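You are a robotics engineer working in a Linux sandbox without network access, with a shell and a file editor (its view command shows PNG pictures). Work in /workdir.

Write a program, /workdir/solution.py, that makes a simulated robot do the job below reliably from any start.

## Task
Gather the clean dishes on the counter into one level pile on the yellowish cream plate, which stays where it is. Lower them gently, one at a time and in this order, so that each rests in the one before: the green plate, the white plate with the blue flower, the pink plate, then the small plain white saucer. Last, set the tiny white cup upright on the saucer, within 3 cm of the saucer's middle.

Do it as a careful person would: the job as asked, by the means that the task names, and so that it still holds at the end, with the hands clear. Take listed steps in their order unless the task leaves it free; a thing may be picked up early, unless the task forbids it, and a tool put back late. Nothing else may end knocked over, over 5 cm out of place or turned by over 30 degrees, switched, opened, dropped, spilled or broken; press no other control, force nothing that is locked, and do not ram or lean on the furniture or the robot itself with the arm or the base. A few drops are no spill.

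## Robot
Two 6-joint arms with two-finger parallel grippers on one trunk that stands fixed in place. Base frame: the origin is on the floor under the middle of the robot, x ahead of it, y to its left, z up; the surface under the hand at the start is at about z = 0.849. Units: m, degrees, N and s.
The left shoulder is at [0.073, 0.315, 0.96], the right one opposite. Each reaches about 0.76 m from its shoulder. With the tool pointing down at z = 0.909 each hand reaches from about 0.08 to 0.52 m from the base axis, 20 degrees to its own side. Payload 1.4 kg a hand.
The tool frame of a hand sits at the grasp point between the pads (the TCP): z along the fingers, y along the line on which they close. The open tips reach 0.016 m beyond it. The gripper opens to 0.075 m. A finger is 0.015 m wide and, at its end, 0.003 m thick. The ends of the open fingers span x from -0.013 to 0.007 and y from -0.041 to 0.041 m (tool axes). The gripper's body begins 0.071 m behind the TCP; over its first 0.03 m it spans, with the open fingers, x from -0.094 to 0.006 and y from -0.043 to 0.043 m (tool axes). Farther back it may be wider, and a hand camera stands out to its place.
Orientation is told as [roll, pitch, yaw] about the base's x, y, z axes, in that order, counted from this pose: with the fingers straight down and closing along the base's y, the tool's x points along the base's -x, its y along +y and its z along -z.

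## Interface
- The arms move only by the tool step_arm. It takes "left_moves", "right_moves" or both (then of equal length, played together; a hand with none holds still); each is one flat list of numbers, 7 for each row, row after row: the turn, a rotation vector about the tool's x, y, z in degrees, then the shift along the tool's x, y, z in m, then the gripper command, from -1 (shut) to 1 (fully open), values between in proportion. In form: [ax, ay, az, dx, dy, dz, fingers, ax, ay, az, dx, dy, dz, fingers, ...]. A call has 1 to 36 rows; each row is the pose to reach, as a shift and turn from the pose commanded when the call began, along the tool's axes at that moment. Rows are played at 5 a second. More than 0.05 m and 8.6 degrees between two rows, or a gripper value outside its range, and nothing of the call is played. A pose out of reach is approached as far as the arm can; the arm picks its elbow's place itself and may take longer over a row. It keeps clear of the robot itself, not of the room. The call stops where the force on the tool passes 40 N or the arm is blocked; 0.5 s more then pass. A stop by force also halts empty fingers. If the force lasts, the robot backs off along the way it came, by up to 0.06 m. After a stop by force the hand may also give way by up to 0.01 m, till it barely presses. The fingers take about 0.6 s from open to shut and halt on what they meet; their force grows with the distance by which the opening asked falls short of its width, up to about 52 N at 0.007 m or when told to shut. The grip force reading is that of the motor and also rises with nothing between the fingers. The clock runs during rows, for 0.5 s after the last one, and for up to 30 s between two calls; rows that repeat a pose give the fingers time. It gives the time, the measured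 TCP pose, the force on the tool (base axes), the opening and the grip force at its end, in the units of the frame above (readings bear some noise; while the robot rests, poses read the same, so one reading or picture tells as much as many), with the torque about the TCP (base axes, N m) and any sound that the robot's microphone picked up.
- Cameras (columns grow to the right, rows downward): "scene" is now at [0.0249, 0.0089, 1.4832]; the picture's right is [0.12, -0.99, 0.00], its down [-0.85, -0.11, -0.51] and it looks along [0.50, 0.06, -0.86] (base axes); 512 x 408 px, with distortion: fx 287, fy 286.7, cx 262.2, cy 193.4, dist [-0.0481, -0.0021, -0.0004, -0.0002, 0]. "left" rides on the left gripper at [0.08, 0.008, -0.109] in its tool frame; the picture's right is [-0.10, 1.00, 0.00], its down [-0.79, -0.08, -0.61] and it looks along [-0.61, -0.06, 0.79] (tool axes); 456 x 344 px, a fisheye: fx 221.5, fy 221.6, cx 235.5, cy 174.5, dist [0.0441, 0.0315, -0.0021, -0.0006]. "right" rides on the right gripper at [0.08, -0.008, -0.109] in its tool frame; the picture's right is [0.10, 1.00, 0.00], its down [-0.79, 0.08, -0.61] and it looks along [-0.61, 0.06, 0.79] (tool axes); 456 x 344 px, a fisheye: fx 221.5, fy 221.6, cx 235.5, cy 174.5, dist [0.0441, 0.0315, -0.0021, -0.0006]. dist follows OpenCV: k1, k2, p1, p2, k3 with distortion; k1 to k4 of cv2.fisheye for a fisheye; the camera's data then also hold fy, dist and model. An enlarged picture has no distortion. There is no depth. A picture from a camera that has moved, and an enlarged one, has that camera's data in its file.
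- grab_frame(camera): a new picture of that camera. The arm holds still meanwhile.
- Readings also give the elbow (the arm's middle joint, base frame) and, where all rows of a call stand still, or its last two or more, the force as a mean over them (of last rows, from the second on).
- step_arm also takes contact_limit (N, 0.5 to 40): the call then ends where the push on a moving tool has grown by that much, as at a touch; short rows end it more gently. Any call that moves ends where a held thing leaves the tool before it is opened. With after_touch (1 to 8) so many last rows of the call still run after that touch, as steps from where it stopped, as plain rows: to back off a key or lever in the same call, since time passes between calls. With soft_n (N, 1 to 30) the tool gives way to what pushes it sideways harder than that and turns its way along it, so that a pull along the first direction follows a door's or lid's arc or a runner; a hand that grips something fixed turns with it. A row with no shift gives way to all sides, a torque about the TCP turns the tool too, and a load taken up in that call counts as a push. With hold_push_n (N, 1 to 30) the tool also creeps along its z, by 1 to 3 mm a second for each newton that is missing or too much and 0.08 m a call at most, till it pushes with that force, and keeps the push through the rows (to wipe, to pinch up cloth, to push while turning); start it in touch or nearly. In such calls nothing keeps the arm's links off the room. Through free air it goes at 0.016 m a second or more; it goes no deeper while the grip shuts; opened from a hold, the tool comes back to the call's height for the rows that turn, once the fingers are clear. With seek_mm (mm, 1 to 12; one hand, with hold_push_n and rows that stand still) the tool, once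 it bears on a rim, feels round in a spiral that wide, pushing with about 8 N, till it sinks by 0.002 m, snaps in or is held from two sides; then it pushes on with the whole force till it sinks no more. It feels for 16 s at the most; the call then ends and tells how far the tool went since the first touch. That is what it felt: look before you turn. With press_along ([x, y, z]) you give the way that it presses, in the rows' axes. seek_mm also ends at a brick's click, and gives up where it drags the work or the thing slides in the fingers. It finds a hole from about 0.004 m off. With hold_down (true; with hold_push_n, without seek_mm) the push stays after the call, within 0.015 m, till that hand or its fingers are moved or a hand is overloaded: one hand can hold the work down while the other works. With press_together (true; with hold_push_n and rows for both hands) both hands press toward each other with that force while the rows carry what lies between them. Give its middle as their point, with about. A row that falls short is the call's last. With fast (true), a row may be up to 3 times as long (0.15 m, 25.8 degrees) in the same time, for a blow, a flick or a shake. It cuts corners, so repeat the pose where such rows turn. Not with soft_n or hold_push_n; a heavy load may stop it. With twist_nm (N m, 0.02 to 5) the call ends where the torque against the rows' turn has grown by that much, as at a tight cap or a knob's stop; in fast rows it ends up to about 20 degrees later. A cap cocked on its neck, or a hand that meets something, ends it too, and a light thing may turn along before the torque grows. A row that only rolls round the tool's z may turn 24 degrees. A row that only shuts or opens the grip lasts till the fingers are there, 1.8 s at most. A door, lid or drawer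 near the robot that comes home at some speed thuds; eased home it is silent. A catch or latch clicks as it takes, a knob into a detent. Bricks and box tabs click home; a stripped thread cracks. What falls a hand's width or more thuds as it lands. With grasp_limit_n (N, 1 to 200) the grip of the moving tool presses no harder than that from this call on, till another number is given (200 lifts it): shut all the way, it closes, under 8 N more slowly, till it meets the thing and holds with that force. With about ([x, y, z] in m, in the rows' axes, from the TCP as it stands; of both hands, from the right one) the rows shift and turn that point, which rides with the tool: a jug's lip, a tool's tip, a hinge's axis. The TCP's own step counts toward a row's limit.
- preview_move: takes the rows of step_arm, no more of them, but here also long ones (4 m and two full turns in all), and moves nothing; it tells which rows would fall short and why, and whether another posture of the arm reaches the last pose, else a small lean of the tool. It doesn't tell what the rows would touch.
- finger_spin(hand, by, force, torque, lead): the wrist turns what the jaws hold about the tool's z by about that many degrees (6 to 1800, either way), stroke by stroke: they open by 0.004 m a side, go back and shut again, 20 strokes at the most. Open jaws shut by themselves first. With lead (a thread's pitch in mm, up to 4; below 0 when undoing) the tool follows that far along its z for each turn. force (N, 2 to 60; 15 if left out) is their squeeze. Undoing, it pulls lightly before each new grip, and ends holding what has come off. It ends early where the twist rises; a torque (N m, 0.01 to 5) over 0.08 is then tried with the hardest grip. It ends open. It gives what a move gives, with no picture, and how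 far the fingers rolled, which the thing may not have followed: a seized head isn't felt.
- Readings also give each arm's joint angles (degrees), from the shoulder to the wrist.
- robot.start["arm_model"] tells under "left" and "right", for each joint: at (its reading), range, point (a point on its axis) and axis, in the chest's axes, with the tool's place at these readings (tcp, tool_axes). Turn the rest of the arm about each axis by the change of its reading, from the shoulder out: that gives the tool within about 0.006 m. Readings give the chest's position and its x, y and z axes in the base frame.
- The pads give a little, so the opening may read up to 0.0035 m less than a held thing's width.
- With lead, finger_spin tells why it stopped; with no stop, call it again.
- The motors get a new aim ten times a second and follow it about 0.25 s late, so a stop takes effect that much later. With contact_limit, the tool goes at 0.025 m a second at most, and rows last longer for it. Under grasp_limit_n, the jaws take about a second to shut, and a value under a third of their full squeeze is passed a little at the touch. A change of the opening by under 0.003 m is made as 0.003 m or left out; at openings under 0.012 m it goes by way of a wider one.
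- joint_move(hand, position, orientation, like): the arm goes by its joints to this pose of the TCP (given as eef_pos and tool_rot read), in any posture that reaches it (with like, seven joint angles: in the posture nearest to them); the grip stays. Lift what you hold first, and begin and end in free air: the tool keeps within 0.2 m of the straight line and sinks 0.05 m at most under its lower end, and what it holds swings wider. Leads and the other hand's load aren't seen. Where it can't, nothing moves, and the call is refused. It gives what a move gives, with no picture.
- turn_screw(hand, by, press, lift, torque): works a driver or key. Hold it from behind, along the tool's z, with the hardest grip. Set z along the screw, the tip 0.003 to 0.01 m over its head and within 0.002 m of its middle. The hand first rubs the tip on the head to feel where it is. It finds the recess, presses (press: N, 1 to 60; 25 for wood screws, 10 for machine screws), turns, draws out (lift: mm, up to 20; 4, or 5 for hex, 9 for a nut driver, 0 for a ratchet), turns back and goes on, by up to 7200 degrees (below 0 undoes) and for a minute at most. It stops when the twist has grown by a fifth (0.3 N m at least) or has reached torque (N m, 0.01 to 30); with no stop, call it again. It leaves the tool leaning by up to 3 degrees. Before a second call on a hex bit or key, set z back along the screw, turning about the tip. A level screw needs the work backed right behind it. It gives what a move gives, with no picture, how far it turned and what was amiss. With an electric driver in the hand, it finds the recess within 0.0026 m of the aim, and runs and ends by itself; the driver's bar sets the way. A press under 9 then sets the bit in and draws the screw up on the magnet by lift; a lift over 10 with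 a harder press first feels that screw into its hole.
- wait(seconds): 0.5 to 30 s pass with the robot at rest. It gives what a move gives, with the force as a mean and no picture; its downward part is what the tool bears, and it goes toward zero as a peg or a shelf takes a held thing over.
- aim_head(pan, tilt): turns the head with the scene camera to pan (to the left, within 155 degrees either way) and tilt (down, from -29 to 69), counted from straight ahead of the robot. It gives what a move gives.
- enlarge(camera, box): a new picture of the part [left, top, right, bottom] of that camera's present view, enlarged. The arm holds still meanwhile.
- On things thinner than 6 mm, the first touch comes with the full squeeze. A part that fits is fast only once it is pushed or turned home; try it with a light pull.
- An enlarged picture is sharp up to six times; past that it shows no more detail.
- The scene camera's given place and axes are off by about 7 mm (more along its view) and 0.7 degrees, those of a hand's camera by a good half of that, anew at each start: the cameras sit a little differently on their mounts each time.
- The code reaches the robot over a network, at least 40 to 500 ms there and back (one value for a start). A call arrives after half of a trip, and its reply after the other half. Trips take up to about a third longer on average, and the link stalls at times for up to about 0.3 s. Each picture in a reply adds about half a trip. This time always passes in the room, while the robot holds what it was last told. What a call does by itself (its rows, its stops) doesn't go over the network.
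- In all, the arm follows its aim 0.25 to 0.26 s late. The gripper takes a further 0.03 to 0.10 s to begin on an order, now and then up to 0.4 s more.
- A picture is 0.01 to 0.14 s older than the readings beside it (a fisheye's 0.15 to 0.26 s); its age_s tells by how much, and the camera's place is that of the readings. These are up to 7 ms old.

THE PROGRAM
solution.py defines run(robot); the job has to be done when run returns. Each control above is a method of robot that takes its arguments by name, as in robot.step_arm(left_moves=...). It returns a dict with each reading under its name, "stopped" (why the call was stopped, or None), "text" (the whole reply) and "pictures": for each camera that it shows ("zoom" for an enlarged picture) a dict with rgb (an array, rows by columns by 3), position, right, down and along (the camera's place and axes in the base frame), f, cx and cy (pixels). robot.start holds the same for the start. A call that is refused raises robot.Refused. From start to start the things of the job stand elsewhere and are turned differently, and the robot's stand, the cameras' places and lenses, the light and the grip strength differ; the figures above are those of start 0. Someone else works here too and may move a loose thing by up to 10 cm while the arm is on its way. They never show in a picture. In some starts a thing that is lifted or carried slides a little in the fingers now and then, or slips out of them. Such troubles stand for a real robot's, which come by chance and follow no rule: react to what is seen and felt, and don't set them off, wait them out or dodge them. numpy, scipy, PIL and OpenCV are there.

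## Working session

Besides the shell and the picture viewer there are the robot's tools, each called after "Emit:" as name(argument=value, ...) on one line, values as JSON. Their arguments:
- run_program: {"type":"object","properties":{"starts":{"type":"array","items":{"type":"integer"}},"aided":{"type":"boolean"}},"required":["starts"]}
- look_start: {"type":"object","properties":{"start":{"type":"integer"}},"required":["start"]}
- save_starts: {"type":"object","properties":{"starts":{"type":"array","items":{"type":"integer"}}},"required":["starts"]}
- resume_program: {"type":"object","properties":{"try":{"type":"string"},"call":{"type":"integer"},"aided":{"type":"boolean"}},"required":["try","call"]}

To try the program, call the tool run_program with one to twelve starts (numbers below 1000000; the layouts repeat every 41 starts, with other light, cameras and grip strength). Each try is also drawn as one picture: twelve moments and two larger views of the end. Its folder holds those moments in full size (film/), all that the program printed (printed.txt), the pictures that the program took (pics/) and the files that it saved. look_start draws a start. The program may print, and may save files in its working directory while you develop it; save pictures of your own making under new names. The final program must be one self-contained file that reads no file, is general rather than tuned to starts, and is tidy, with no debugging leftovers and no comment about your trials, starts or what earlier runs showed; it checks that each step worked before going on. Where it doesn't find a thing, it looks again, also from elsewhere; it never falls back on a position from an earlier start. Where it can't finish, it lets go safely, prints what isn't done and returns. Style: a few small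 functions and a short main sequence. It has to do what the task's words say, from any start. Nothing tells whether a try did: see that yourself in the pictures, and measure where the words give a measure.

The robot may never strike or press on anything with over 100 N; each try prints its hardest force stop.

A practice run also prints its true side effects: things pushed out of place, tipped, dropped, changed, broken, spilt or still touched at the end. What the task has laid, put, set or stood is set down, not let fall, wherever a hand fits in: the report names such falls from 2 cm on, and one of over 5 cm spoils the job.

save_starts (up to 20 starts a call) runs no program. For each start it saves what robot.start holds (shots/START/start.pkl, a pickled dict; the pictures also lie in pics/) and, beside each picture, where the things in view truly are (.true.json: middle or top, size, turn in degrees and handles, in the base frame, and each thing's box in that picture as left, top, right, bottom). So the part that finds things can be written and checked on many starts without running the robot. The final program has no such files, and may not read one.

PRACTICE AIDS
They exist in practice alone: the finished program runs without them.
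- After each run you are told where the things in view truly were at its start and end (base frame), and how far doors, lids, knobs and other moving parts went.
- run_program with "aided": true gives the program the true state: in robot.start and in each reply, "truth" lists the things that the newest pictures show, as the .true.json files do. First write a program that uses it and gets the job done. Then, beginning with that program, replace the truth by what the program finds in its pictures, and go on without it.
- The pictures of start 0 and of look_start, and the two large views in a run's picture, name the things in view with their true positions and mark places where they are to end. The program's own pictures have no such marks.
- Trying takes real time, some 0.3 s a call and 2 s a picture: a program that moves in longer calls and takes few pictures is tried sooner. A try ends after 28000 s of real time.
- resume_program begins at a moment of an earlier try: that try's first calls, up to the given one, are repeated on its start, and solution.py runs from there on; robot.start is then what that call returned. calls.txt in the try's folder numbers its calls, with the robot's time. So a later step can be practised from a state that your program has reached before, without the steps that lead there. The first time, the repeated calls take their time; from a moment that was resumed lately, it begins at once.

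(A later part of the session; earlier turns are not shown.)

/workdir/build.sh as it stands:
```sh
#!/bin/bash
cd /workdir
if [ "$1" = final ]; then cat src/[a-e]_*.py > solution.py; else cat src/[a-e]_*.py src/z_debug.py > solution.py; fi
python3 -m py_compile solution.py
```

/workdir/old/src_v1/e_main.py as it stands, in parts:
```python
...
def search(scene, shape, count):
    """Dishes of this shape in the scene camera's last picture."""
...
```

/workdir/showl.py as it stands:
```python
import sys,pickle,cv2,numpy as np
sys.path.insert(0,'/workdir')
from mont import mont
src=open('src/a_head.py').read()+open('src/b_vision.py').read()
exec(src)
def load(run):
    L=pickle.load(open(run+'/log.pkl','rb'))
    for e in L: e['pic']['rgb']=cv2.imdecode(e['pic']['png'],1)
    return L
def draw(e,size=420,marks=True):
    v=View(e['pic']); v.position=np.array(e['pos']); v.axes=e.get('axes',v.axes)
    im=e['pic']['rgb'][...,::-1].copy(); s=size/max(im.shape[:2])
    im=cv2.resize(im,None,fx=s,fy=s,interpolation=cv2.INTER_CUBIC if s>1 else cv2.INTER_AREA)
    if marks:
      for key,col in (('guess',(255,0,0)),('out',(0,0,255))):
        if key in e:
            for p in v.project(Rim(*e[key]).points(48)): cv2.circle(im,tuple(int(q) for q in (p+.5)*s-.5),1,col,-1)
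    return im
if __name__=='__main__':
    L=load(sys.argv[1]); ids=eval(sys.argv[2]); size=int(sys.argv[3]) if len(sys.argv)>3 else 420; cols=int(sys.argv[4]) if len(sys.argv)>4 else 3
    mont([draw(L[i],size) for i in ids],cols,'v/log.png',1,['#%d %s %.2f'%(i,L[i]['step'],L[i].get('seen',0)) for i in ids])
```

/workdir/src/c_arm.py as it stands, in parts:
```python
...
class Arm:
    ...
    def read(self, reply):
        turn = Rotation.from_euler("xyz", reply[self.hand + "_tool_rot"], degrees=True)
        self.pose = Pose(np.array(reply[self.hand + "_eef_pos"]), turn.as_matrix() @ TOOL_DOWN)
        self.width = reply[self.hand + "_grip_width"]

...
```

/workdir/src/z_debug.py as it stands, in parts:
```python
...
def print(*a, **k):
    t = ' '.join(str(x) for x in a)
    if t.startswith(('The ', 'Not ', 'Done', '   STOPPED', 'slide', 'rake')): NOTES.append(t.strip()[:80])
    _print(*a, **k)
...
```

```bash
cd /workdir && cat src/e_main.py; cat src/z_debug.py
```

```text
# ---------------------------------------------------------------- the job

def sight(arm, guess, reach):
    """A rim as the hand camera sees it now."""
    arm.camera.look()
    rim = arm.camera.find(guess, reach)
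    if rim is None:
        raise Trouble("a dish is not where it was")
    return rim


def realign(arm, rim):
    """A rim, shifted across the line of sight to where it is seen; a flat view is poor in depth."""
    shift, ray = sight(arm, rim, 0.008).centre - rim.centre, unit(rim.centre - arm.camera.view.position)
    return rim.plus(shift - 0.8 * (shift @ ray) * ray)


def pick(arm, dish, take):
    """Pinch a dish; returns its rim as this arm has measured it."""
    shape = dish.shape
    arm.opening = shape.opening
    arm.reach_out(take.lookout(dish.rim, shape), take.side)
    rim = sight(arm, dish.rim, 0.045)
    # Short moves that all lead forward: a joint that turns back sticks for a while.
    for ahead in (0.034, 0.024, 0.014, 0.005):
        take = flattened(arm.hand, take, rim, shape)
        goal = take.before(rim, shape, ahead)
        arm.move(goal, 0.008)
        if ahead > 0.02:
            rim = realign(arm, rim)
    if abs((goal.tcp - arm.pose.tcp) @ goal.axes[:, 1]) > 0.006:
        raise Trouble("the fingers are not in line with its rim")
    for share in (0.4, 1):
        arm.move(take.before(rim, shape, -share * shape.bite), 0.005)
    arm.fingers(0)
    if not arm.holds():
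        raise Trouble("the fingers did not get hold of it")
    return rim


def carry(arm, goal):
    """Take what the hand holds to a pose, at that pose's height."""
    arm.settle(arm.pose.plus(max(goal.tcp[2] - arm.pose.tcp[2], 0.02) * UP), 0.008, 2)
    arm.settle(goal)
    if not arm.holds():
        raise Trouble("it has slipped out")


def bring(arm, held, goal):
    """Move a held rim to the goal; returns where it has got to."""
    start, turn = arm.pose, swing(held.normal, goal.normal)
    arm.settle(Pose(goal.centre + turn @ (start.tcp - held.centre), turn @ start.axes), 0.005, 2)
    turn = arm.pose.axes @ start.axes.T
    return Rim(arm.pose.tcp + turn @ (held.centre - start.tcp), turn @ held.normal, held.radius)


def lower_dish(arm, scene, dish, goal):
    """Lower a plate or the saucer into the pile under the scene camera's eye, and let go."""
    for height, reach in ((0.022, 0.04), (0.007, 0.02), (0, 0.02)):
        held = scene.find(dish.rim, reach, dish.tint)
        if held is None:
            raise Trouble("it is not seen in the hand")
        dish.rim = bring(arm, held, goal.plus(height * UP))
    arm.follow(slip_out(arm.pose))


def lower_cup(arm, held, saucer):
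    """Lower the cup onto the saucer under the hand camera's eye, and let go."""
    for height, reach in ((0.018, 0.035), (0, 0.01)):
        held, saucer = sight(arm, held, 0.015), sight(arm, saucer, reach)
        goal = Rim(saucer.centre + (CUP.seat + height) * saucer.normal, saucer.normal, CUP.radius)
        held = bring(arm, held, goal)
    arm.fingers(0.02)
    arm.move(arm.pose.plus(-0.04 * arm.pose.axes[:, 2]), 0.005)


def back_off(arm, shape, origin):
    """Set what the hand may hold back where it came from, and draw the fingers clear."""
    if arm.holds():
        with suppress(Trouble):
            carry(arm, origin.plus(0.06 * UP))
        with suppress(Trouble):
            arm.settle(arm.pose.plus((origin.tcp - arm.pose.tcp) * UP), 0.005, 2)
    if arm.opening == 0 and arm.width > 0.0007:
        arm.fingers(arm.width + 0.018)
    along_wall = tool_axes(bearing(arm.pose.axes[:, 2]), shape.wall, 0)[:, 2]
    arm.move(arm.pose.plus(-0.04 * along_wall), 0.005)


def rake(arm, cup):
    """Turn the held saucer over, lower its far edge behind the cup and draw the cup closer."""
    way, side = bearing(cup.centre - shoulder(arm.hand)), arm.side

    def hook(out, height, pitch):
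        axes = swing(UP, cup.normal) @ tool_axes(way, pitch, -side)
        edge = cup.centre + (min(out, 0.875) - span(arm.hand, cup)) * heading(way) + height * UP
        return Pose(edge - axes @ [0, side * 0.074, 0.122], axes)

    for roll in (side, 0, -side):
        arm.draw_in(way, roll)
    try:
        arm.jump(hook(min(span(arm.hand, cup), 0.82), 0.07, 5))
        cup = sight(arm, cup, 0.045)
        behind = span(arm.hand, cup) + 0.045
        for step in ((behind - 0.01, 0.03, 5), (behind, 0.015, 5), (behind, -0.023, 5), (0.73, -0.023, 15)):
            arm.move(hook(*step), 0.006)
    finally:
        arm.move(arm.pose.plus(0.1 * UP), 0.01)
        for roll in (-side, 0, side):
            arm.draw_in(way, roll)


def transfer(arms, scene, dish, below, others, far_cup=None):
    """Pick a dish up and put it down in the one below, raking a far cup closer in between."""
    shape, lay = dish.shape, dish.rim
    hand, take, put = plan(arms, dish, below, others, scene.view.position)
    arm, goal, origin = arms[hand], seat(shape, below, put.way), None
    pile = scene.close_up(below, 0.02)
    try:
        arm_error = 0.7 * (pick(arm, dish, take).centre - lay.centre) * UP
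        origin, dish.rim = arm.pose, goal.plus((0.055 - shape.seat) * UP)
        hover = put.holding(dish.rim, shape).plus(arm_error)
        carry(arm, hover)
        if shape is not CUP and not unmoved(pile, scene.close_up(below, 0.02), below):
            raise Trouble("the pile is not where it was")
        if far_cup:
            with suppress(Trouble):
                rake(arm, far_cup)
            arm.jump(hover.plus(0.04 * UP))
            carry(arm, hover)
        if shape is CUP:
            lower_cup(arm, dish.rim.plus(arm_error), below.plus(arm_error))
        else:
            lower_dish(arm, scene, dish, goal)
        dish.rim = Rim(below.centre + 0.005 * UP, UP, shape.radius)
    except Trouble:
        dish.rim = lay
        back_off(arm, shape, origin or arm.pose)
        raise
    finally:
        arm.park()


def slide(arms, dish, shift):
    """Shift a dish in the pile with the fingertips laid on its floor."""
    def touch(rim, hand, side):
        axes = tool_axes(bearing(rim.centre - shoulder(hand)), 60, side)
        return Pose(rim.centre - 0.019 * UP - FINGERTIP * axes[:, 2], axes)

    hand, side = max(product(SIDES, (1, -1)), key=lambda option: ease(
        option[0], [touch(dish.rim, *option).plus(height * UP) for height in (0, 0.12)]))
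    arm = arms[hand]
    try:
        arm.opening = 0
        arm.reach_out(touch(dish.rim, hand, side).plus(0.06 * UP), side)
        floor = touch(sight(arm, dish.rim, 0.035), hand, side)
        arm.settle(floor.plus(0.008 * UP), 0.01)
        arm.move(floor.plus(-0.007 * UP), 0.004)
        for _ in range(2):
            arm.move(arm.pose.plus(flat(floor.tcp + shift - arm.pose.tcp)), 0.004)
    finally:
        arm.park()


def shortfall(scene, dish, below):
    """Look for both dishes; returns the shift that would centre the one in the other."""
    if not scene.locate(dish):
        raise Trouble("it is not to be seen")
    covers = dish.shape is PLATE and apart(dish.rim, below.rim) < 0.13
    nested = covers and apart(dish.rim, below.rim) < 0.035 and dish.rim.tilt() < 8
    if not nested and scene.locate(below):
        return flat(below.rim.centre - dish.rim.centre)
    if covers:
        # The plate below is hidden. A plate that lies off its middle leans toward it.
        return 0.2 * flat(dish.rim.normal)
    raise Trouble(f"the {below.name} is not to be seen")


def fetch(arms, scene, dishes):
    """Borrow the saucer from the pile to draw the cup within reach, and see it back in place."""
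    *_, plate, saucer, cup = dishes
    hand = min(SIDES, key=lambda hand: span(hand, cup.rim))
    try:
        transfer({hand: arms[hand]}, scene, replace(saucer, shape=PILED_SAUCER), plate.rim, [], cup.rim)
    finally:
        stack(arms, scene, dishes, len(dishes) - 2)


def stack(arms, scene, dishes, level):
    """Work on one dish until it is seen to rest in the middle of the one below."""
    dish, below, cup, too_far = dishes[level], dishes[level - 1], dishes[-1], None
    for attempt in range(8):
        try:
            others = [other.rim for other in dishes[level + 1:] if scene.locate(other)]
            shift = shortfall(scene, dish, below)
            if np.linalg.norm(shift) < 0.010 + 0.0015 * attempt and dish.rim.tilt() < 10:
                return
            if np.linalg.norm(shift) < 0.04 and dish is not cup:
                slide(arms, dish, shift)
            elif dish is cup and too_far and apart(cup.rim, too_far) < 0.015:
                fetch(arms, scene, dishes)
            elif dish.shape is SAUCER and min(span(hand, cup.rim) for hand in SIDES) > 0.765:
                transfer(arms, scene, dish, below.rim, others, cup.rim)
            else:
                transfer(arms, scene, dish, below.rim, others)
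        except Trouble as trouble:
            print(f"The {dish.name}: {trouble}")
            if isinstance(trouble, OutOfReach):
                too_far = dish.rim
    raise Trouble(f"the {dish.name} does not rest in the {below.name}")


def run(robot):
    arms, scene = {hand: Arm(robot, hand) for hand in SIDES}, Scene(robot)
    piled = 1
    try:
        for arm in arms.values():
            arm.wake()
        dishes = scene.survey()
        while piled < len(dishes):
            stack(arms, scene, dishes, piled)
            piled += 1
        print("Done: the dishes are piled and the cup stands on the saucer.")
    except Trouble as trouble:
        print(f"Not piled: {', '.join(NAMES[piled:])} ({trouble}).")


# ======== DEBUG
import pickle, traceback, time
np.set_printoptions(precision=4, suppress=True, linewidth=200)
LOG = []
NOTES = []
_print = print
def print(*a, **k):
    t = ' '.join(str(x) for x in a)
    if t.startswith(('The ', 'Not ', 'Done', '   STOPPED', 'slide', 'rake')): NOTES.append(t.strip()[:80])
    _print(*a, **k)
STATE = {'truth': None, 'n': 0, 't': 0}
def _tell(near, rad=0.07):
    T = [t for t in (STATE['truth'] or []) if 'size' in t and np.hypot(*(np.array(t['centre'][:2]) - near[:2])) < rad]
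    return ' | '.join('%s %.0f %.0f %.0f t%d' % (t['name'][:3], *(np.array(t['centre']) * 1000), t['tilt']) for t in sorted(T, key=lambda t: -t['centre'][2]))
class Spy:
    def __init__(s, robot): s.r = robot; s.start = robot.start; s.Refused = robot.Refused
    def __getattr__(s, name):
        def call(**kw):
            r = getattr(s.r, name)(**kw); STATE['n'] += 1
            if r.get('pictures'): STATE['truth'] = r.get('truth')
            STATE['t'] = r.get('time', STATE['t'])
            if r.get('stopped'): print('   STOPPED', r['stopped'], '[call %d]' % STATE['n'])
            for h in SIDES:
                if h + '_wrist_force' in r: STATE[h] = r[h + '_wrist_force']
            extra = [l for l in r['text'].split('\n') if not l.startswith(('time', 'left', 'right', 'chest', 'head', 'taken', 'stop')) and 'times;' not in l]
            if extra: print('   TEXT', extra)
            return r
        return call
_fit = fit_rim
def fit_rim(view, rim, slack):
    out, seen = _fit(view, rim, slack)
    if 'fits' in STATE: STATE['fits'].append((out, seen))
    else: _log(view, rim, out, seen, (slack,), 'fit', '')
    return out, seen
def _log(view, rim, out, seen, args, kind, more):
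    LOG.append(dict(pic=view.data, pos=view.position, axes=view.axes, guess=(rim.centre, rim.normal, rim.radius), seen=seen, args=args, kind=kind, truth=STATE['truth'], step=STATE.get('step')))
    cam = 'S' if view.position[2] > 1.3 else 'H'
    if out is None:
        print('   #%d %s r%.0f %s NONE near %s best %.2f %s  T: %s' % (len(LOG) - 1, kind, rim.radius * 1000, cam, (rim.centre * 1000).round(), seen, more, _tell(rim.centre, 0.12))); return
    LOG[-1]['out'] = (out.centre, out.normal, out.radius)
    print('   #%d %s r%.0f %s at %s n %s d %s seen %.2f %s  T: %s' % (len(LOG) - 1, kind, rim.radius * 1000, cam, (out.centre * 1000).round(1), np.degrees(out.normal[:2]).round(1), ((out.centre - rim.centre) * 1000).round(1), seen, more, _tell(out.centre)))
_find = find_rim
def find_rim(view, guess, reach, tint, least):
    STATE['fits'] = []
    out = _find(view, guess, reach, tint, least)
    fits = STATE.pop('fits')
    top = max(fits, key=lambda f: f[1])
    seen = top[1] if out is None else [s for r, s in fits if r is out][0]
    more = 'x%d' % len(fits) + ('' if tint is None else ' dt %.3f' % np.linalg.norm(view.tint(out or top[0]) - tint))
    _log(view, guess, out, seen, (reach, tint), 'find', more)
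    return out
_po = unmoved
def unmoved(then, now, rim):
    pixels, normals, scale = now.outline(rim)
    line = pixels[:, None] + np.linspace(-0.006, 0.006, 25)[:, None] * scale * normals[:, None]
    a, b = (unit(p - p.mean(1, keepdims=True) + 1e-6) for p in [view.colour_at(line).mean(-1) for view in (then, now)])
    _log(now, rim, rim, uniform_filter1d(np.sum(a * b, 1), len(pixels) // 8, mode="wrap").max(), (), 'peep', ''); return _po(then, now, rim)
def _wrap(name):
    f = globals().get(name)
    if f is None: return
    def g(*a, **k):
        STATE['step'] = name
        print('%s %s  [call %d, t %.0f]' % (name, ' '.join(x.name for x in a if isinstance(x, Dish)), STATE['n'], STATE['t']))
        r = f(*a, **k)
        if name == 'plan': print('   ', r)
        if name == 'shortfall': print('    SHIFT', (r * 1000).round(1))
        return r
    globals()[name] = g
for _n in ('plan', 'pick', 'carry', 'lower_dish', 'lower_cup', 'back_off', 'slide', 'shortfall', 'stack', 'rake', 'fetch'): _wrap(_n)
_settle = Arm.settle
_move = Arm.move
def _m(self, goal, *a, **k):
    _move(self, goal, *a, **k)
    if STATE.get('step') in ('pick', 'rake'): _at(self, goal)
    if PEEK and STATE.get('step') == 'rake': _peek(self, 'rake')
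Arm.move = _m
def _s(self, goal, *a, **k):
    _settle(self, goal, *a, **k)
    _at(self, goal)
def _at(self, goal):
    print('      %s at %s err %s pitch %.1f w %.4f F %s' % (self.hand, (self.pose.tcp * 1000).round(1), ((self.pose.tcp - goal.tcp) * 1000).round(1), -np.degrees(np.arcsin(self.pose.axes[2, 2])), self.width, np.round(STATE.get(self.hand, 0))))
Arm.settle = _s
_follow = Arm.follow
def _f(self, steps):
    grip = steps[-1][1] != self.opening
    if PEEK and grip: _peek(self, 'before fingers')
    _follow(self, steps)
    if grip: print('      fingers %.3f -> %.4f at %s [call %d]' % (self.opening, self.width, (self.pose.tcp * 1000).round(1), STATE['n']))
    if PEEK and grip: _peek(self, 'after fingers')
Arm.follow = _f
def _peek(arm, tag):
    v = View(arm.robot.grab_frame(camera=arm.hand)['pictures'][arm.hand], arm.camera.mount)
    LOG.append(dict(pic=v.data, pos=v.position, axes=v.axes, step=tag, truth=STATE['truth']))
    print('   #%d peek %s T: %s' % (len(LOG) - 1, tag, _tell(arm.pose.tcp, 0.14)))
_cs = mount_error
def mount_error(shots):
    r = _cs(shots); print('mount', (r * 1000).round(1), [(_cs([s]) * 1000).round(1) for s in shots]); return r
_cal = Scene.calibrated
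def _c(self, dishes):
    r = _cal(self, dishes); print('scene mount', (self.mount * 1000).round(1), 'turn', Rotation.from_matrix(self.turn).as_rotvec(degrees=True).round(2), 'tints', [d.tint.round(2).tolist() for d in r]); return r
Scene.calibrated = _c
_run = run
def run(robot):
    global PEEK
    PEEK = 'truth' in robot.start
    try: _run(Spy(robot))
    except Exception: traceback.print_exc(file=__import__('sys').stdout)
    finally:
        print('\n' + ' ' * 2600)
        print('SUMMARY', ' || '.join(NOTES))
        done = {}
        for e in LOG:
            p = e['pic']
            if id(p) not in done: done[id(p)] = (p, dict({k: v for k, v in p.items() if k != 'rgb'}, png=cv2.imencode('.png', p['rgb'])[1]))
            e['pic'] = done[id(p)][1]
        pickle.dump(LOG, open('log.pkl', 'wb'))
```

```bash
cd /workdir && grep -v "^ *$" runs/018_start28/printed.txt | head -60 | cut -c1-220
```

```text
mount [-0.7 -0.6  4.3] [array([-0.7, -0.7,  2.1]), array([-0.3, -0.3,  5.6])]
mount [ 4.  -0.3 -1.4] [array([ 2.7,  2.3, -1.3]), array([ 4. , -0.4, -1.6])]
   #0 find r97 S at [477.8 370.3 866.6] n [0.5 0.3] d [ 3.8  1.3 -4.9] seen 0.89 x1  T: mel 477 373 861 t0
   #1 find r97 S at [ 406.9 -195.   868.5] n [0.3 0.1] d [-1.1  0.  -3. ] seen 0.93 x1  T: mel 410 -193 861 t0
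   #2 find r97 S at [ 427.7 -431.5  870. ] n [ 0.6 -0. ] d [ 1.7 -2.5 -1.5] seen 0.96 x1  T: mel 433 -430 861 t0
   #3 find r97 S at [402.9  41.2 867.2] n [0.2 0.2] d [-2.1 -0.8 -4.3] seen 0.95 x1  T: mel 404 43 861 t0
   #4 find r72 S at [723.4 170.4 868.3] n [0.7 0.3] d [ 3.4 -0.6 -5.2] seen 0.99 x1  T: lim 725 175 861 t0
   #5 find r24 S at [ 652.4 -125.9  869. ] n [0.8 0. ] d [ 1.4 -2.9 -3. ] seen 0.93 x1  T: cus 655 -122 861 t0
scene mount [-0.  -0.  -0.1] turn [ 0.17 -0.44  0.  ] tints [[0.1, -0.2], [-0.1, -0.21], [0.05, -0.07], [0.29, 0.01], [0.05, -0.1], [0.06, -0.04]]
stack   [call 13, t 8]
   #6 find r97 S at [ 411.7 -193.   870.8] n [-0.2 -0.1] d [ 0.1  0.1 -0. ] seen 0.94 x1 dt 0.003  T: mel 410 -193 861 t0
   #7 find r97 S at [ 432.4 -429.4  872. ] n [ 0.2 -0.2] d [0.1 0.2 0.2] seen 0.90 x1 dt 0.005  T: mel 433 -430 861 t0
   #8 find r72 S at [727.7 172.2 874.6] n [0.3 0.2] d [-0.4 -0.1  0.4] seen 1.00 x1 dt 0.022  T: lim 725 175 861 t0
   #9 find r24 S at [ 656.2 -123.9  874.3] n [ 0.5 -0.1] d [-0.9  0.1  0.8] seen 0.93 x1 dt 0.015  T: cus 655 -122 861 t0
shortfall green plate cream plate  [call 21, t 8]
   #10 find r97 S at [482.6 372.2 871.4] n [0.1 0.2] d [0.1 0.  0.2] seen 0.81 x1 dt 0.004  T: mel 477 373 861 t0
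   #11 find r97 S at [407.8  43.1 870.2] n [-0.2  0. ] d [ 0.1  0.  -0. ] seen 0.94 x1 dt 0.003  T: mel 404 43 861 t0
    SHIFT [ -74.8 -329.1   -0. ]
plan green plate  [call 25, t 8]
    ('right', Pinch(way=60, pitch=27, side=-1), Pinch(way=50, pitch=23, side=-1))
pick green plate  [call 26, t 8]
      right at [402.8 232.2 944.9] err [1.4 0.6 6. ] pitch 26.9 w 0.0300 F [0. 1. 2.]
   #12 find r97 H at [475.6 436.4 889. ] n [-4.4  5.5] d [-6.9 64.2 17.6] seen 0.58 x25  T: mel 477 373 861 t0
back_off   [call 30, t 19]
The green plate: it is too far off
   #13 find r97 S at [ 411.7 -193.   870.8] n [-0.1 -0.1] d [ 0. -0.  0.] seen 0.94 x1 dt 0.004  T: mel 410 -193 861 t0
   #14 find r97 S at [ 432.4 -429.6  871.9] n [ 0.2 -0.2] d [-0.  -0.1 -0.1] seen 0.93 x1 dt 0.005  T: mel 433 -430 861 t0
   #15 find r72 S at [728.  172.3 874.4] n [0.3 0.2] d [ 0.3  0.1 -0.2] seen 1.00 x1 dt 0.017  T: lim 725 175 861 t0
   #16 find r24 S at [ 656.6 -123.8  873.8] n [ 0.5 -0.1] d [ 0.4  0.  -0.5] seen 0.92 x1 dt 0.014  T: cus 655 -122 861 t0
shortfall green plate cream plate  [call 42, t 27]
   #17 find r97 S at [482.7 372.5 870.5] n [-0.3 -0. ] d [ 0.2  0.2 -0.9] seen 0.92 x1 dt 0.004  T: mel 477 373 861 t0
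   #18 find r97 S at [407.8  43.1 870.1] n [-0.3  0. ] d [ 0.   0.  -0.1] seen 0.94 x1 dt 0.003  T: mel 404 43 861 t0
    SHIFT [ -74.9 -329.3   -0. ]
plan green plate  [call 46, t 27]
    ('left', Pinch(way=-10, pitch=27, side=-1), Pinch(way=-55, pitch=23, side=-1))
pick green plate  [call 47, t 27]
      left at [323.5 401.8 941. ] err [0.7 1.2 3.8] pitch 26.5 w 0.0304 F [-1. -0.  2.]
   #19 find r97 H at [472.1 382.5 860.7] n [ 0.2 -3.1] d [-10.6  10.   -9.8] seen 0.92 x1  T: mel 477 373 861 t0
      left at [333.2 405.7 883.1] err [-0.  -0.  -1.7] pitch 27.2 w 0.0304 F [-1. -1.  2.]
   #20 find r97 H at [473.9 381.  860. ] n [ 0.7 -2.9] d [ 1.7 -1.5 -0.8] seen 0.85 x1  T: mel 477 373 861 t0
      left at [340.6 399.8 879.9] err [-2.6 -2.7 -1.6] pitch 27.7 w 0.0304 F [-2. -2.  2.]
   #21 find r97 H at [474.5 381.3 860.9] n [ 0.6 -2.7] d [1.8 0.5 0.6] seen 0.79 x1  T: mel 477 373 861 t0
      left at [353.3 401.8 880.2] err [0.2 0.5 0.6] pitch 28.1 w 0.0304 F [-3. -1.  1.]
      left at [363.4 401.1 877.7] err [1.7 1.2 0.7] pitch 27.6 w 0.0304 F [-2. -0.  2.]
      left at [372.  396.6 871.9] err [-2.3 -1.3 -1.2] pitch 27.7 w 0.0304 F [-3. -1.  2.]
      left at [386.3 396.5 870.6] err [0.1 0.5 1.1] pitch 27.8 w 0.0304 F [-3. -2.  4.]
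   #22 peek before fingers T: mel 477 373 861 t0
      fingers 0.000 -> 0.0024 at [386.5 397.5 870. ] [call 61]
   #23 peek after fingers T: mel 478 372 863 t2
carry   [call 62, t 45]
      left at [386.5 397.7 922.9] err [ 0.   0.2 -2. ] pitch 28.6 w 0.0024 F [ 0. -1. -3.]
      left at [353.4 119.1 924.8] err [-0.7 -0.8 -0.1] pitch 29.0 w 0.0022 F [-1.  0. -3.]
   #24 peep r97 S at [407.8  43.1 870.1] n [-0.3  0. ] d [0. 0. 0.] seen 0.97   T: mel 413 41 903 t4 | mel 404 43 861 t0
lower_dish green plate  [call 68, t 55]
   #25 find r97 S at [416.8  40.1 912.3] n [-1.1 -4.3] d [  9.   -3.  -12.8] seen 0.81 x1 dt 0.005  T: mel 413 41 903 t4 | mel 404 43 861 t0
      left at [344.5 120.9 925.3] err [-0.6 -0.7  0.9] pitch 32.0 w 0.0022 F [ 0.  0. -4.]
   #26 find r97 S at [406.4  41.6 908. ] n [ 3.7 -4.9] d [-0.7 -0.8  1. ] seen 0.86 x1 dt 0.004  T: mel 402 42 898 t6 | mel 404 43 861 t0
      left at [346.5 122.3 907.7] err [ 0.7 -0.2 -0.5] pitch 32.0 w 0.0022 F [0. 0. 2.]
   #27 find r97 S at [408.   42.2 890.8] n [ 3.6 -5.1] d [-0.4 -0.6  0.4] seen 0.82 x1 dt 0.006  T: mel 404 43 881 t6 | mel 404 43 861 t0
      left at [346.5 122.5 900.9] err [ 0.2 -0.7  0.3] pitch 31.5 w 0.0022 F [-1. -1.  1.]
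```

```bash
cd /workdir && grep -v "^ *$" runs/018_start29/printed.txt | grep -n -E "^(slide|The |shortfall|    SHIFT|stack|plan|back_off)" | cut -c1-200; echo; grep -v "^ *$" runs/018_start38/printed.txt | grep -n -E "^(slide|The |shortfall|    SHIFT|stack|plan|back_off)" | cut -c1-200
```

```text
10:stack   [call 13, t 8]
15:shortfall green plate cream plate  [call 21, t 8]
18:    SHIFT [   3.3 -351.2    0. ]
19:plan green plate  [call 25, t 8]
53:shortfall green plate cream plate  [call 71, t 58]
55:    SHIFT [-0.8  0.6  0. ]
56:stack   [call 73, t 58]
60:shortfall white plate green plate  [call 79, t 58]
63:    SHIFT [-18.7 242.6   0. ]
64:plan white plate  [call 83, t 58]
97:shortfall white plate green plate  [call 125, t 105]
99:    SHIFT [-2.3  0.9  0. ]
100:stack   [call 127, t 105]
103:shortfall pink plate white plate  [call 131, t 105]
106:    SHIFT [ 54.1 515.7   0. ]
107:plan pink plate  [call 135, t 105]
139:shortfall pink plate white plate  [call 177, t 152]
141:    SHIFT [-11.5   1.8   0. ]
142:slide pink plate  [call 179, t 152]
147:shortfall pink plate white plate  [call 194, t 172]
149:    SHIFT [-6.1 -3.6  0. ]
150:stack   [call 196, t 172]
152:shortfall saucer pink plate  [call 198, t 172]
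155:    SHIFT [-262.4 -147.3    0. ]
156:plan saucer  [call 202, t 172]
163:back_off   [call 210, t 183]
164:The saucer: a dish is not where it was
166:shortfall saucer pink plate  [call 216, t 191]
170:    SHIFT [-328.5 -197.6    0. ]
171:plan saucer  [call 221, t 191]
202:shortfall saucer pink plate  [call 263, t 240]
205:    SHIFT [-4.   2.1 -0. ]
206:stack   [call 267, t 240]
207:shortfall cup saucer  [call 267, t 240]
210:    SHIFT [-295.7  148.4    0. ]
211:plan cup  [call 271, t 240]
240:shortfall cup saucer  [call 311, t 286]
243:    SHIFT [-2.6 -1.9 -0. ]

10:stack   [call 13, t 10]
15:shortfall green plate cream plate  [call 21, t 10]
18:    SHIFT [ -16.  -247.2   -0. ]
19:plan green plate  [call 25, t 10]
53:shortfall green plate cream plate  [call 70, t 84]
55:    SHIFT [-10.    0.3   0. ]
56:stack   [call 72, t 84]
60:shortfall white plate green plate  [call 78, t 84]
63:    SHIFT [-78.8 242.5   0. ]
64:plan white plate  [call 82, t 84]
97:shortfall white plate green plate  [call 125, t 156]
99:    SHIFT [-7.1  1.   0. ]
100:stack   [call 127, t 156]
103:shortfall pink plate white plate  [call 131, t 156]
106:    SHIFT [-64.5 456.3   0. ]
107:plan pink plate  [call 135, t 156]
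139:shortfall pink plate white plate  [call 174, t 223]
141:    SHIFT [-16.7   3.6   0. ]
142:slide pink plate  [call 176, t 223]
147:shortfall pink plate white plate  [call 191, t 248]
149:    SHIFT [-5.8 -4.2  0. ]
150:stack   [call 193, t 248]
152:shortfall saucer pink plate  [call 195, t 248]
155:    SHIFT [-247.7  -40.4    0. ]
156:plan saucer  [call 199, t 248]
187:shortfall saucer pink plate  [call 239, t 313]
190:    SHIFT [-1.5 -0.3 -0. ]
191:stack   [call 243, t 313]
192:shortfall cup saucer  [call 243, t 313]
195:    SHIFT [-292.5  120.8    0. ]
196:plan cup  [call 247, t 313]
225:shortfall cup saucer  [call 288, t 380]
228:    SHIFT [-4.4  1.9 -0. ]
```

```bash
cd /workdir && python3 showl.py 018_start28 "[12,19]" 600 2 && ls v/log.png
```

```text
Traceback (most recent call last):
  File "/workdir/showl.py", line 20, in <module>
    L=load(sys.argv[1]); ids=eval(sys.argv[2]); size=int(sys.argv[3]) if len(sys.argv)>3 else 420; cols=int(sys.argv[4]) if len(sys.argv)>4 else 3
  File "/workdir/showl.py", line 7, in load
    L=pickle.load(open(run+'/log.pkl','rb'))
                  ~~~~^^^^^^^^^^^^^^^^^^^^^
FileNotFoundError: [Errno 2] No such file or directory: '018_start28/log.pkl'
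```

View /workdir/v/log.png

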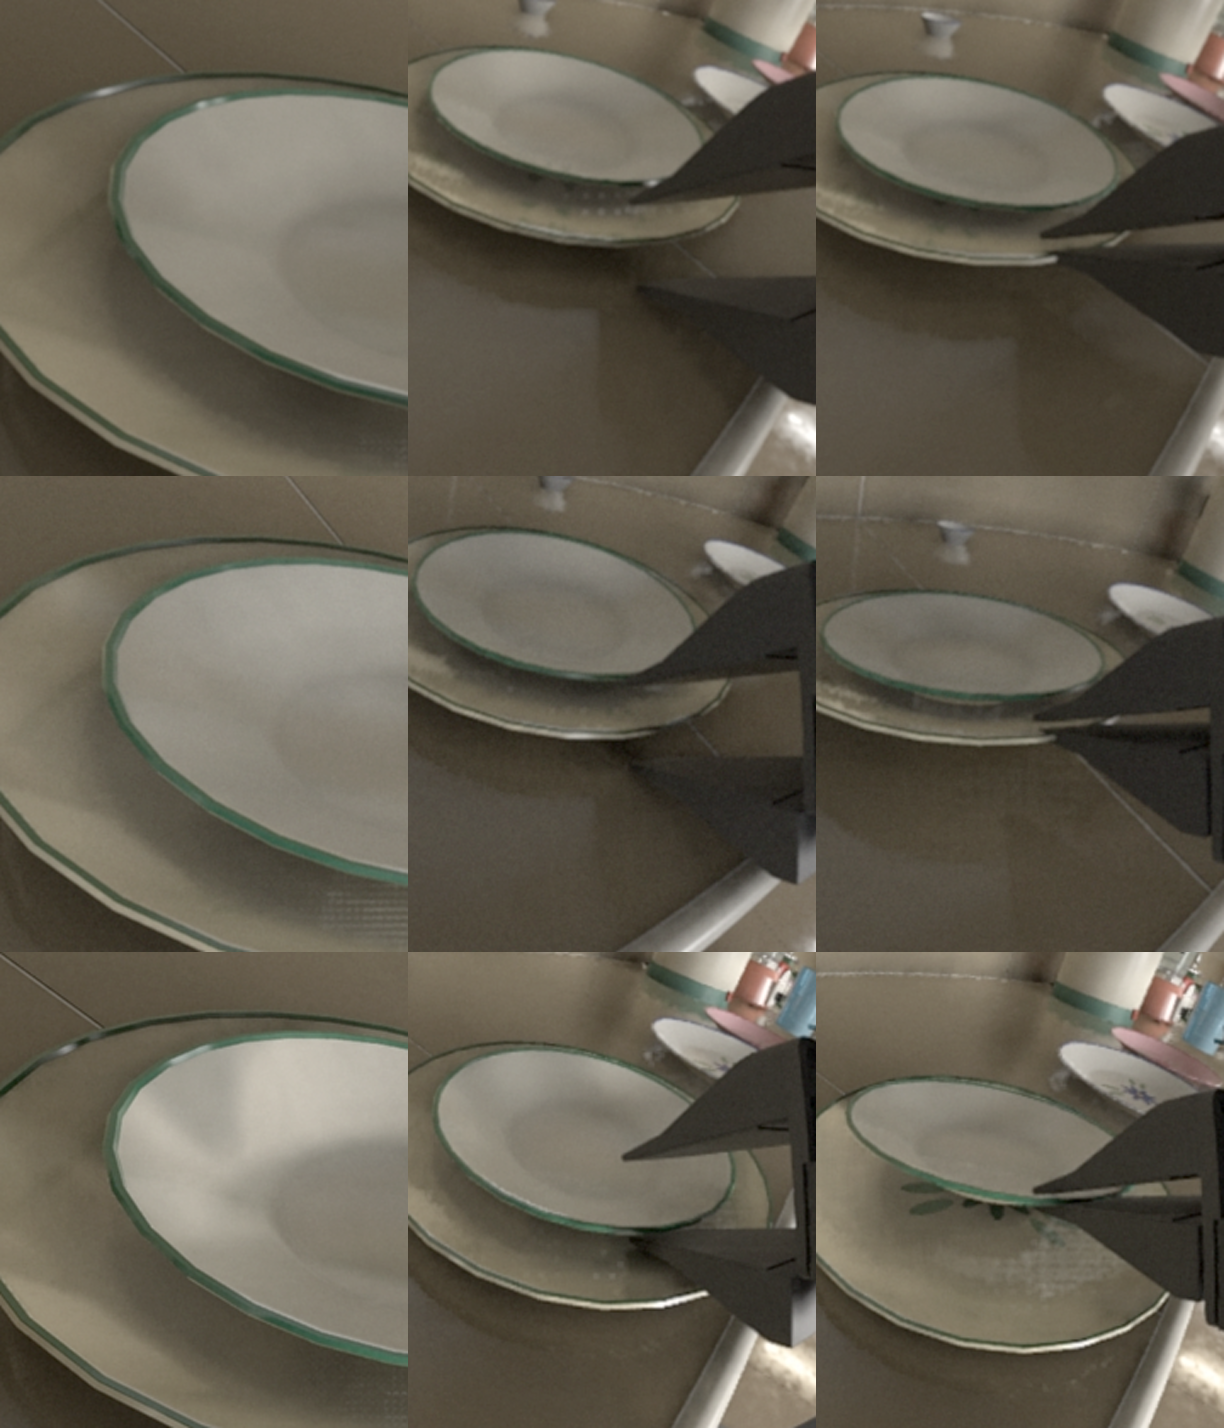

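```bash
cd /workdir && python3 showl.py runs/018_start28 "[12,19]" 600 2 && ls -la v/log.png
```

```text
-rw-r--r-- 1 agent agent 717394 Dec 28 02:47 v/log.png
```

View /workdir/v/log.png

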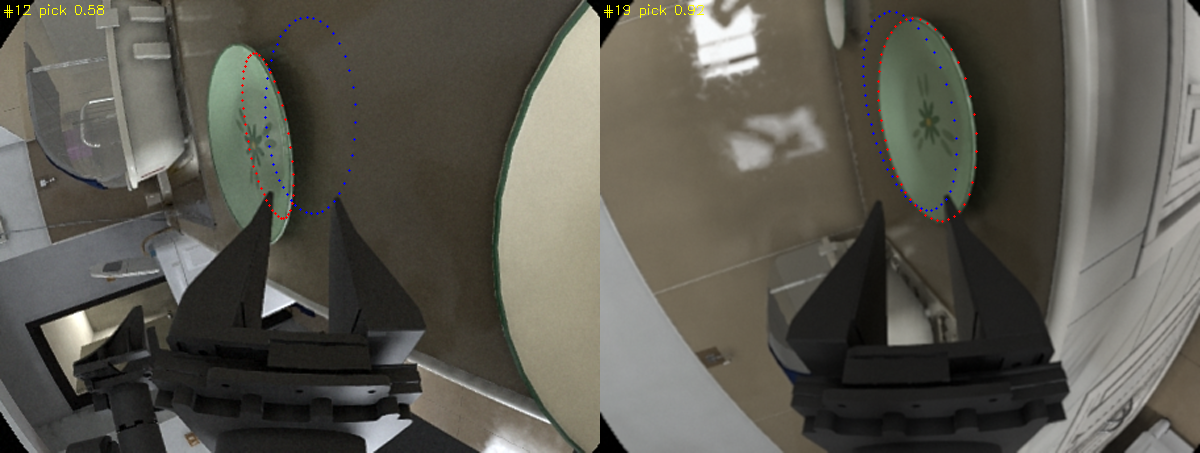

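```bash
cd /workdir && cat showl.py && cat t_armerr.py && python3 t_armerr.py runs/018 2>&1 | tail -70
```

```text
import sys,pickle,cv2,numpy as np
sys.path.insert(0,'/workdir')
from mont import mont
src=open('src/a_head.py').read()+open('src/b_vision.py').read()
exec(src)
def load(run):
    L=pickle.load(open(run+'/log.pkl','rb'))
    for e in L: e['pic']['rgb']=cv2.imdecode(e['pic']['png'],1)
    return L
def draw(e,size=420,marks=True):
    v=View(e['pic']); v.position=np.array(e['pos']); v.axes=e.get('axes',v.axes)
    im=e['pic']['rgb'][...,::-1].copy(); s=size/max(im.shape[:2])
    im=cv2.resize(im,None,fx=s,fy=s,interpolation=cv2.INTER_CUBIC if s>1 else cv2.INTER_AREA)
    if marks:
      for key,col in (('guess',(255,0,0)),('out',(0,0,255))):
        if key in e:
            for p in v.project(Rim(*e[key]).points(48)): cv2.circle(im,tuple(int(q) for q in (p+.5)*s-.5),1,col,-1)
    return im
if __name__=='__main__':
    L=load(sys.argv[1]); ids=eval(sys.argv[2]); size=int(sys.argv[3]) if len(sys.argv)>3 else 420; cols=int(sys.argv[4]) if len(sys.argv)>4 else 3
    mont([draw(L[i],size) for i in ids],cols,'v/log.png',1,['#%d %s %.2f'%(i,L[i]['step'],L[i].get('seen',0)) for i in ids])
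import glob,re,numpy as np,sys
for f in sorted(glob.glob('runs/%s*/printed.txt'%sys.argv[1])):
    L=open(f).read().split('\n'); hand=None; out=[]
    for i,l in enumerate(L):
        if l.startswith('pick'):
            name=l.split()[1]; hand=None; last=None
            for m in L[i+1:i+14]:
                if not hand and m.split() and m.split()[0] in('left','right'): hand=m.split()[0]
                g=re.search(r'find r\d+ H at \[(.*?)\] n \[(.*?)\].*T: \w+ (\S+) (\S+)',m)
                if g: last=g
                if m.startswith(('carry','back')): break
            if last and hand in('left','right'):
                c=np.array(last.group(1).split(),float); n=np.array(last.group(2).split(),float); t=np.array([last.group(3),last.group(4)],float)
                sh=np.array([60,300*(1 if hand=='left' else -1)]); u=(t-sh)/np.linalg.norm(t-sh); v=np.array([-u[1],u[0]])
                out.append('%s%s %.0f r%+.0f z%+.0f n%+.0f'%(name[:1],hand[0].upper(),np.linalg.norm(t-sh)/10,(c[:2]-t)@u,c[2]-872,n@u))
    print(f[5:-12],'|'.join(out[:5]))
```

```bash
cd /workdir && python3 t_armerr.py 018 2>&1 | tail -70; cat > t_first.py <<'EOF'
import glob,re,numpy as np,sys
rows=[]
for f in sorted(glob.glob('runs/0[01]*/printed.txt')):
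    if int(f[5:8])<9: continue
    L=open(f).read().split('\n')
    for i,l in enumerate(L):
        if l.startswith('pick'):
            name=l.split()[1]; hand=None
            for m in L[i+1:i+5]:
                if not hand and m.split() and m.split()[0] in('left','right'): hand=m.split()[0]
                g=re.search(r'find r\d+ H at \[(.*?)\] n \[(.*?)\] d \[(.*?)\] seen (\S+) x(\d+).*T: \w+ (\S+) (\S+)',m)
                if g and hand:
                    c=np.array(g.group(1).split(),float); d=np.array(g.group(3).split(),float)
                    sh=np.array([60,300*(1 if hand=='left' else -1)])
                    rows.append((f[5:-12],name,hand,np.linalg.norm(c[:2]-sh),np.linalg.norm(d),d,float(g.group(4)),int(g.group(5)),g.group(2)));break
                g=re.search(r'find r\d+ H NONE near \[(.*?)\] best (\S+).*T: (.*)',m)
                if g: print('NONE',f[5:-12],name,hand,g.group(1),g.group(2),g.group(3)); break
print(len(rows))
d=np.array([r[4] for r in rows]); print(np.percentile(d,[50,75,90,95,99,100]))
for r in sorted(rows,key=lambda r:-r[4])[:25]: print(r[0],r[1],r[2],'%.0f %.0f'%r[3:5],r[5],r[6],r[7],r[8])
print('low seen')
for r in sorted(rows,key=lambda r:r[6])[:15]: print(r[0],r[1],r[2],'%.0f %.0f'%r[3:5],r[5],r[6],r[7],r[8])
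EOF
python3 t_first.py
```

```text
018_start24 gL 48 r+6 z-28 n+5|wL 58 r+8 z-34 n+5|pL 80 r+1 z-26 n+4|sL 70 r+10 z-27 n+4|cL 69 r+8 z-20 n+4
018_start25 gL 38 r+3 z-6 n+0|wR 39 r+1 z+2 n+1|pL 77 r-0 z-3 n+1|sL 63 r+2 z-8 n+1|cL 56 r+0 z-4 n+1
018_start26 gL 41 r-2 z+0 n-0|wR 52 r+4 z-9 n+1|pL 80 r+0 z+15 n-2|sL 65 r-2 z+6 n-1|cL 71 r-1 z+7 n-1
018_start28 gR 79 r+53 z+17 n+2|gL 42 r-1 z-11 n+0|wR 37 r-13 z+6 n-4|pL 82 r+8 z+17 n-3|sL 68 r+3 z+5 n-1
018_start29 gR 72 r+0 z+1 n-0|wL 73 r+3 z+1 n+0|pR 44 r-7 z-8 n+1|sL 70 r+0 z-4 n-0|sL 75 r+0 z-3 n+1
018_start31 gL 39 r+10 z-4 n+2|wR 45 r+1 z-1 n-1|pL 74 r+2 z-4 n+0|sL 60 r+4 z-9 n+2|cL 70 r-1 z-10 n+3
018_start32 gL 38 r-6 z-22 n-1|wL 53 r+12 z-3 n+1|pR 51 r+4 z-9 n+1|sL 63 r-1 z-12 n+2|cL 65 r+9 z+3 n+1
018_start33 gL 50 r+8 z-18 n+2|wR 45 r+1 z+2 n+1|pR 41 r-4 z+5 n-1|sL 65 r+7 z-13 n+2|cR 75 r+1 z+3 n-0
018_start34 gL 51 r+4 z+7 n-2|wL 52 r+3 z+5 n-1|pL 57 r+2 z+11 n-2|sL 71 r-1 z+6 n-2|cL 70 r+2 z+8 n-1
018_start35 gL 46 r-1 z-3 n-1|wL 61 r+4 z+8 n-1|pL 68 r+3 z+8 n-2|sL 66 r-1 z+2 n-1|cL 61 r-1 z-3 n-3
018_start36 gL 41 r-7 z+2 n-3|wR 46 r-5 z+5 n-2|pR 39 r+0 z+6 n-0|sL 63 r-4 z+16 n-3|cL 65 r+1 z+13 n-3
018_start38 gR 77 r-2 z-9 n+1|wR 48 r-0 z-13 n+1|pR 43 r+3 z-14 n+5|sL 62 r-2 z-4 n+0|cL 71 r-0 z-3 n+1
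NONE 009_start2 cup left 800.  21. 910. 0.17 cus 817 -12 861 t0
NONE 010_start4 cup left 767.  89. 880. 0.00 cus 858 73 861 t0
NONE 011_start19 cup left 756.  96. 847. 0.26 cus 757 101 867 t62
NONE 011_start19 cup None 736. 106. 875. 1.00 cus 757 101 867 t62
NONE 011_start19 cup left 758.  97. 847. 0.20 cus 757 101 867 t62
NONE 011_start19 cup left 754.  97. 848. 0.19 cus 757 101 867 t62
NONE 011_start19 cup left 758.  97. 847. 0.39 cus 757 101 867 t62
NONE 011_start2 saucer left 692. 438. 881. 0.16 lim 748 420 861 t0
NONE 011_start21 cup left 680.  94. 876. 0.45 cus 677 97 867 t62
NONE 011_start21 cup None 667. 103. 874. 1.00 cus 677 97 867 t62
NONE 011_start21 cup None 667. 103. 874. 1.00 cus 677 97 867 t62
NONE 011_start21 cup None 667. 103. 874. 1.00 cus 677 97 867 t62
NONE 011_start30 cup None 633.  29. 862. 1.00 cus 648 32 867 t62
NONE 011_start30 cup left 635.  24. 854. 0.19 cus 648 32 867 t62
NONE 011_start30 cup left 643.  24. 850. 0.20 cus 648 32 867 t62
NONE 011_start30 cup left 647.  23. 848. 0.17 cus 648 32 867 t62
NONE 011_start30 cup left 642.  24. 851. 0.16 cus 648 32 867 t62
NONE 011_start30 cup None 624.  29. 874. 1.00 cus 648 32 867 t62
NONE 011_start8 cup right 813. -63. 836. 0.97 cus 800 -60 861 t0
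NONE 011_start8 cup right 813. -63. 836. 0.88 cus 800 -60 861 t0
NONE 011_start8 cup right 813. -63. 836. 0.97 cus 800 -60 861 t0
NONE 015_start30 saucer left 821. 243. 875. 0.53 lim 887 296 862 t0
362
[ 9.14494263 16.06626443 26.41949566 35.84420883 40.2459009  66.92540624]
018_start28 green right 846 67 [-6.9 64.2 17.6] 0.58 25 -4.4  5.5
015_start30 saucer left 836 48 [45.2 11.8 10.4] 0.98 6 -4.2 -1.1
015_start43 cup left 753 41 [-9.  40.2  0.4] 0.66 169 -5.2  0.5
017_start8 saucer right 575 40 [  6.6 -14.9 -36.9] 0.97 5 4.8 5.6
016_start8 saucer right 587 40 [  7.5 -14.3 -36.8] 0.96 5 3.6 4.2
013_start8 cup right 785 40 [  9.   -5.  -38.8] 0.85 29 5.9 4.2
013_start8 cup right 790 40 [ 15.   -8.6 -36.2] 0.99 25 4.8 4.7
013_start8 cup right 785 40 [  8.6  -4.1 -38.6] 0.82 29 5.8 3.9
014_start8 saucer right 581 40 [  6.2 -13.8 -36.7] 0.97 5 3.5 5.4
013_start8 cup right 789 39 [ 14.9  -9.  -35.4] 1.0 37 4.6 4.6
016_start8 saucer right 575 39 [ 13.4 -16.5 -33.2] 1.0 4 2.6 6.2
017_start8 saucer right 586 39 [ 12.7 -15.6 -33.6] 1.0 4 2.8 5.4
015_start30 saucer left 834 38 [15.2  5.7 34.8] 0.99 15 -5.5 -2.4
015_start8 saucer right 584 38 [ 12.8 -14.6 -32.9] 1.0 9 2.3 5.8
015_start30 saucer left 834 38 [15.8  4.4 34.3] 1.0 10 -5.6 -2.3
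015_start30 saucer left 833 38 [13.8  6.7 34.5] 0.97 7 -5.8 -2.7
018_start28 white right 359 37 [-19.7  29.8   9.5] 0.94 1 -1.8 -5.3
018_start24 white left 575 37 [ -1.   11.7 -34.8] 0.88 5  2.1 -2.6
013_start8 cup right 781 36 [  4.1  -2.2 -35.6] 0.86 29 6.5 4.8
015_start8 cup right 683 35 [  2.1  -4.3 -34.4] 0.98 13 5.9 3. 
015_start11 saucer right 515 34 [  9.5 -22.3 -24.2] 0.83 4 2.4 3.1
017_start71 saucer left 481 32 [ -7.2 -16.8  26.2] 0.88 7 -3.   1.2
015_start30 saucer left 831 32 [12.5  1.6 29. ] 1.0 6 -4.3 -1.6
015_start30 saucer left 831 31 [12.4  1.2 28.9] 1.0 6 -4.3 -1.6
018_start24 green left 490 31 [  4.2  -6.4 -30.2] 0.93 5 3.5 2.8
low seen
018_start28 green right 846 67 [-6.9 64.2 17.6] 0.58 25 -4.4  5.5
010_start4 pink left 748 3 [-2.3 -1.4  0.9] 0.62 1 -2.   1.4
011_start8 pink right 517 9 [9.1 1.7 1.3] 0.62 1 6.7 0.9
015_start43 cup left 753 41 [-9.  40.2  0.4] 0.66 169 -5.2  0.5
011_start8 white right 517 19 [15.3 11.3 -2.7] 0.67 1 5.6 3. 
011_start19 pink left 783 3 [ 0.7  3.  -0.1] 0.68 1 0.7 4.7
011_start20 pink left 716 13 [12.6 -1.  -1.3] 0.68 1 2.1 1.6
009_start5 pink right 461 5 [ 3.8  3.1 -0.3] 0.69 1  2.3 -0.1
010_start0 pink left 727 4 [ 3.1 -2.  -0.5] 0.71 1 -0.5  1.1
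010_start11 green left 519 8 [ 0.9  7.5 -0.4] 0.71 1 3.1 4.4
010_start13 pink left 725 3 [ 2.7 -0.3  1. ] 0.71 1  3.6 -1.2
010_start16 cup left 772 5 [-2.1 -4.6 -0.4] 0.71 1 -2.8  2.4
011_start20 green left 464 1 [-1.4 -0.1  0.4] 0.71 1 1.5 4.3
009_start3 green left 415 3 [ 2.4 -1.1 -1.3] 0.72 1 -0.6  0.1
010_start10 pink left 684 15 [  7.3 -13.4  -1.6] 0.73 1 -0.7 -2.6
```

```bash
cd /workdir && ./build.sh && tail -c 300 solution.py
```

```text
NOTES))
        done = {}
        for e in LOG:
            p = e['pic']
            if id(p) not in done: done[id(p)] = (p, dict({k: v for k, v in p.items() if k != 'rgb'}, png=cv2.imencode('.png', p['rgb'])[1]))
            e['pic'] = done[id(p)][1]
        pickle.dump(LOG, open('log.pkl', 'wb'))
```

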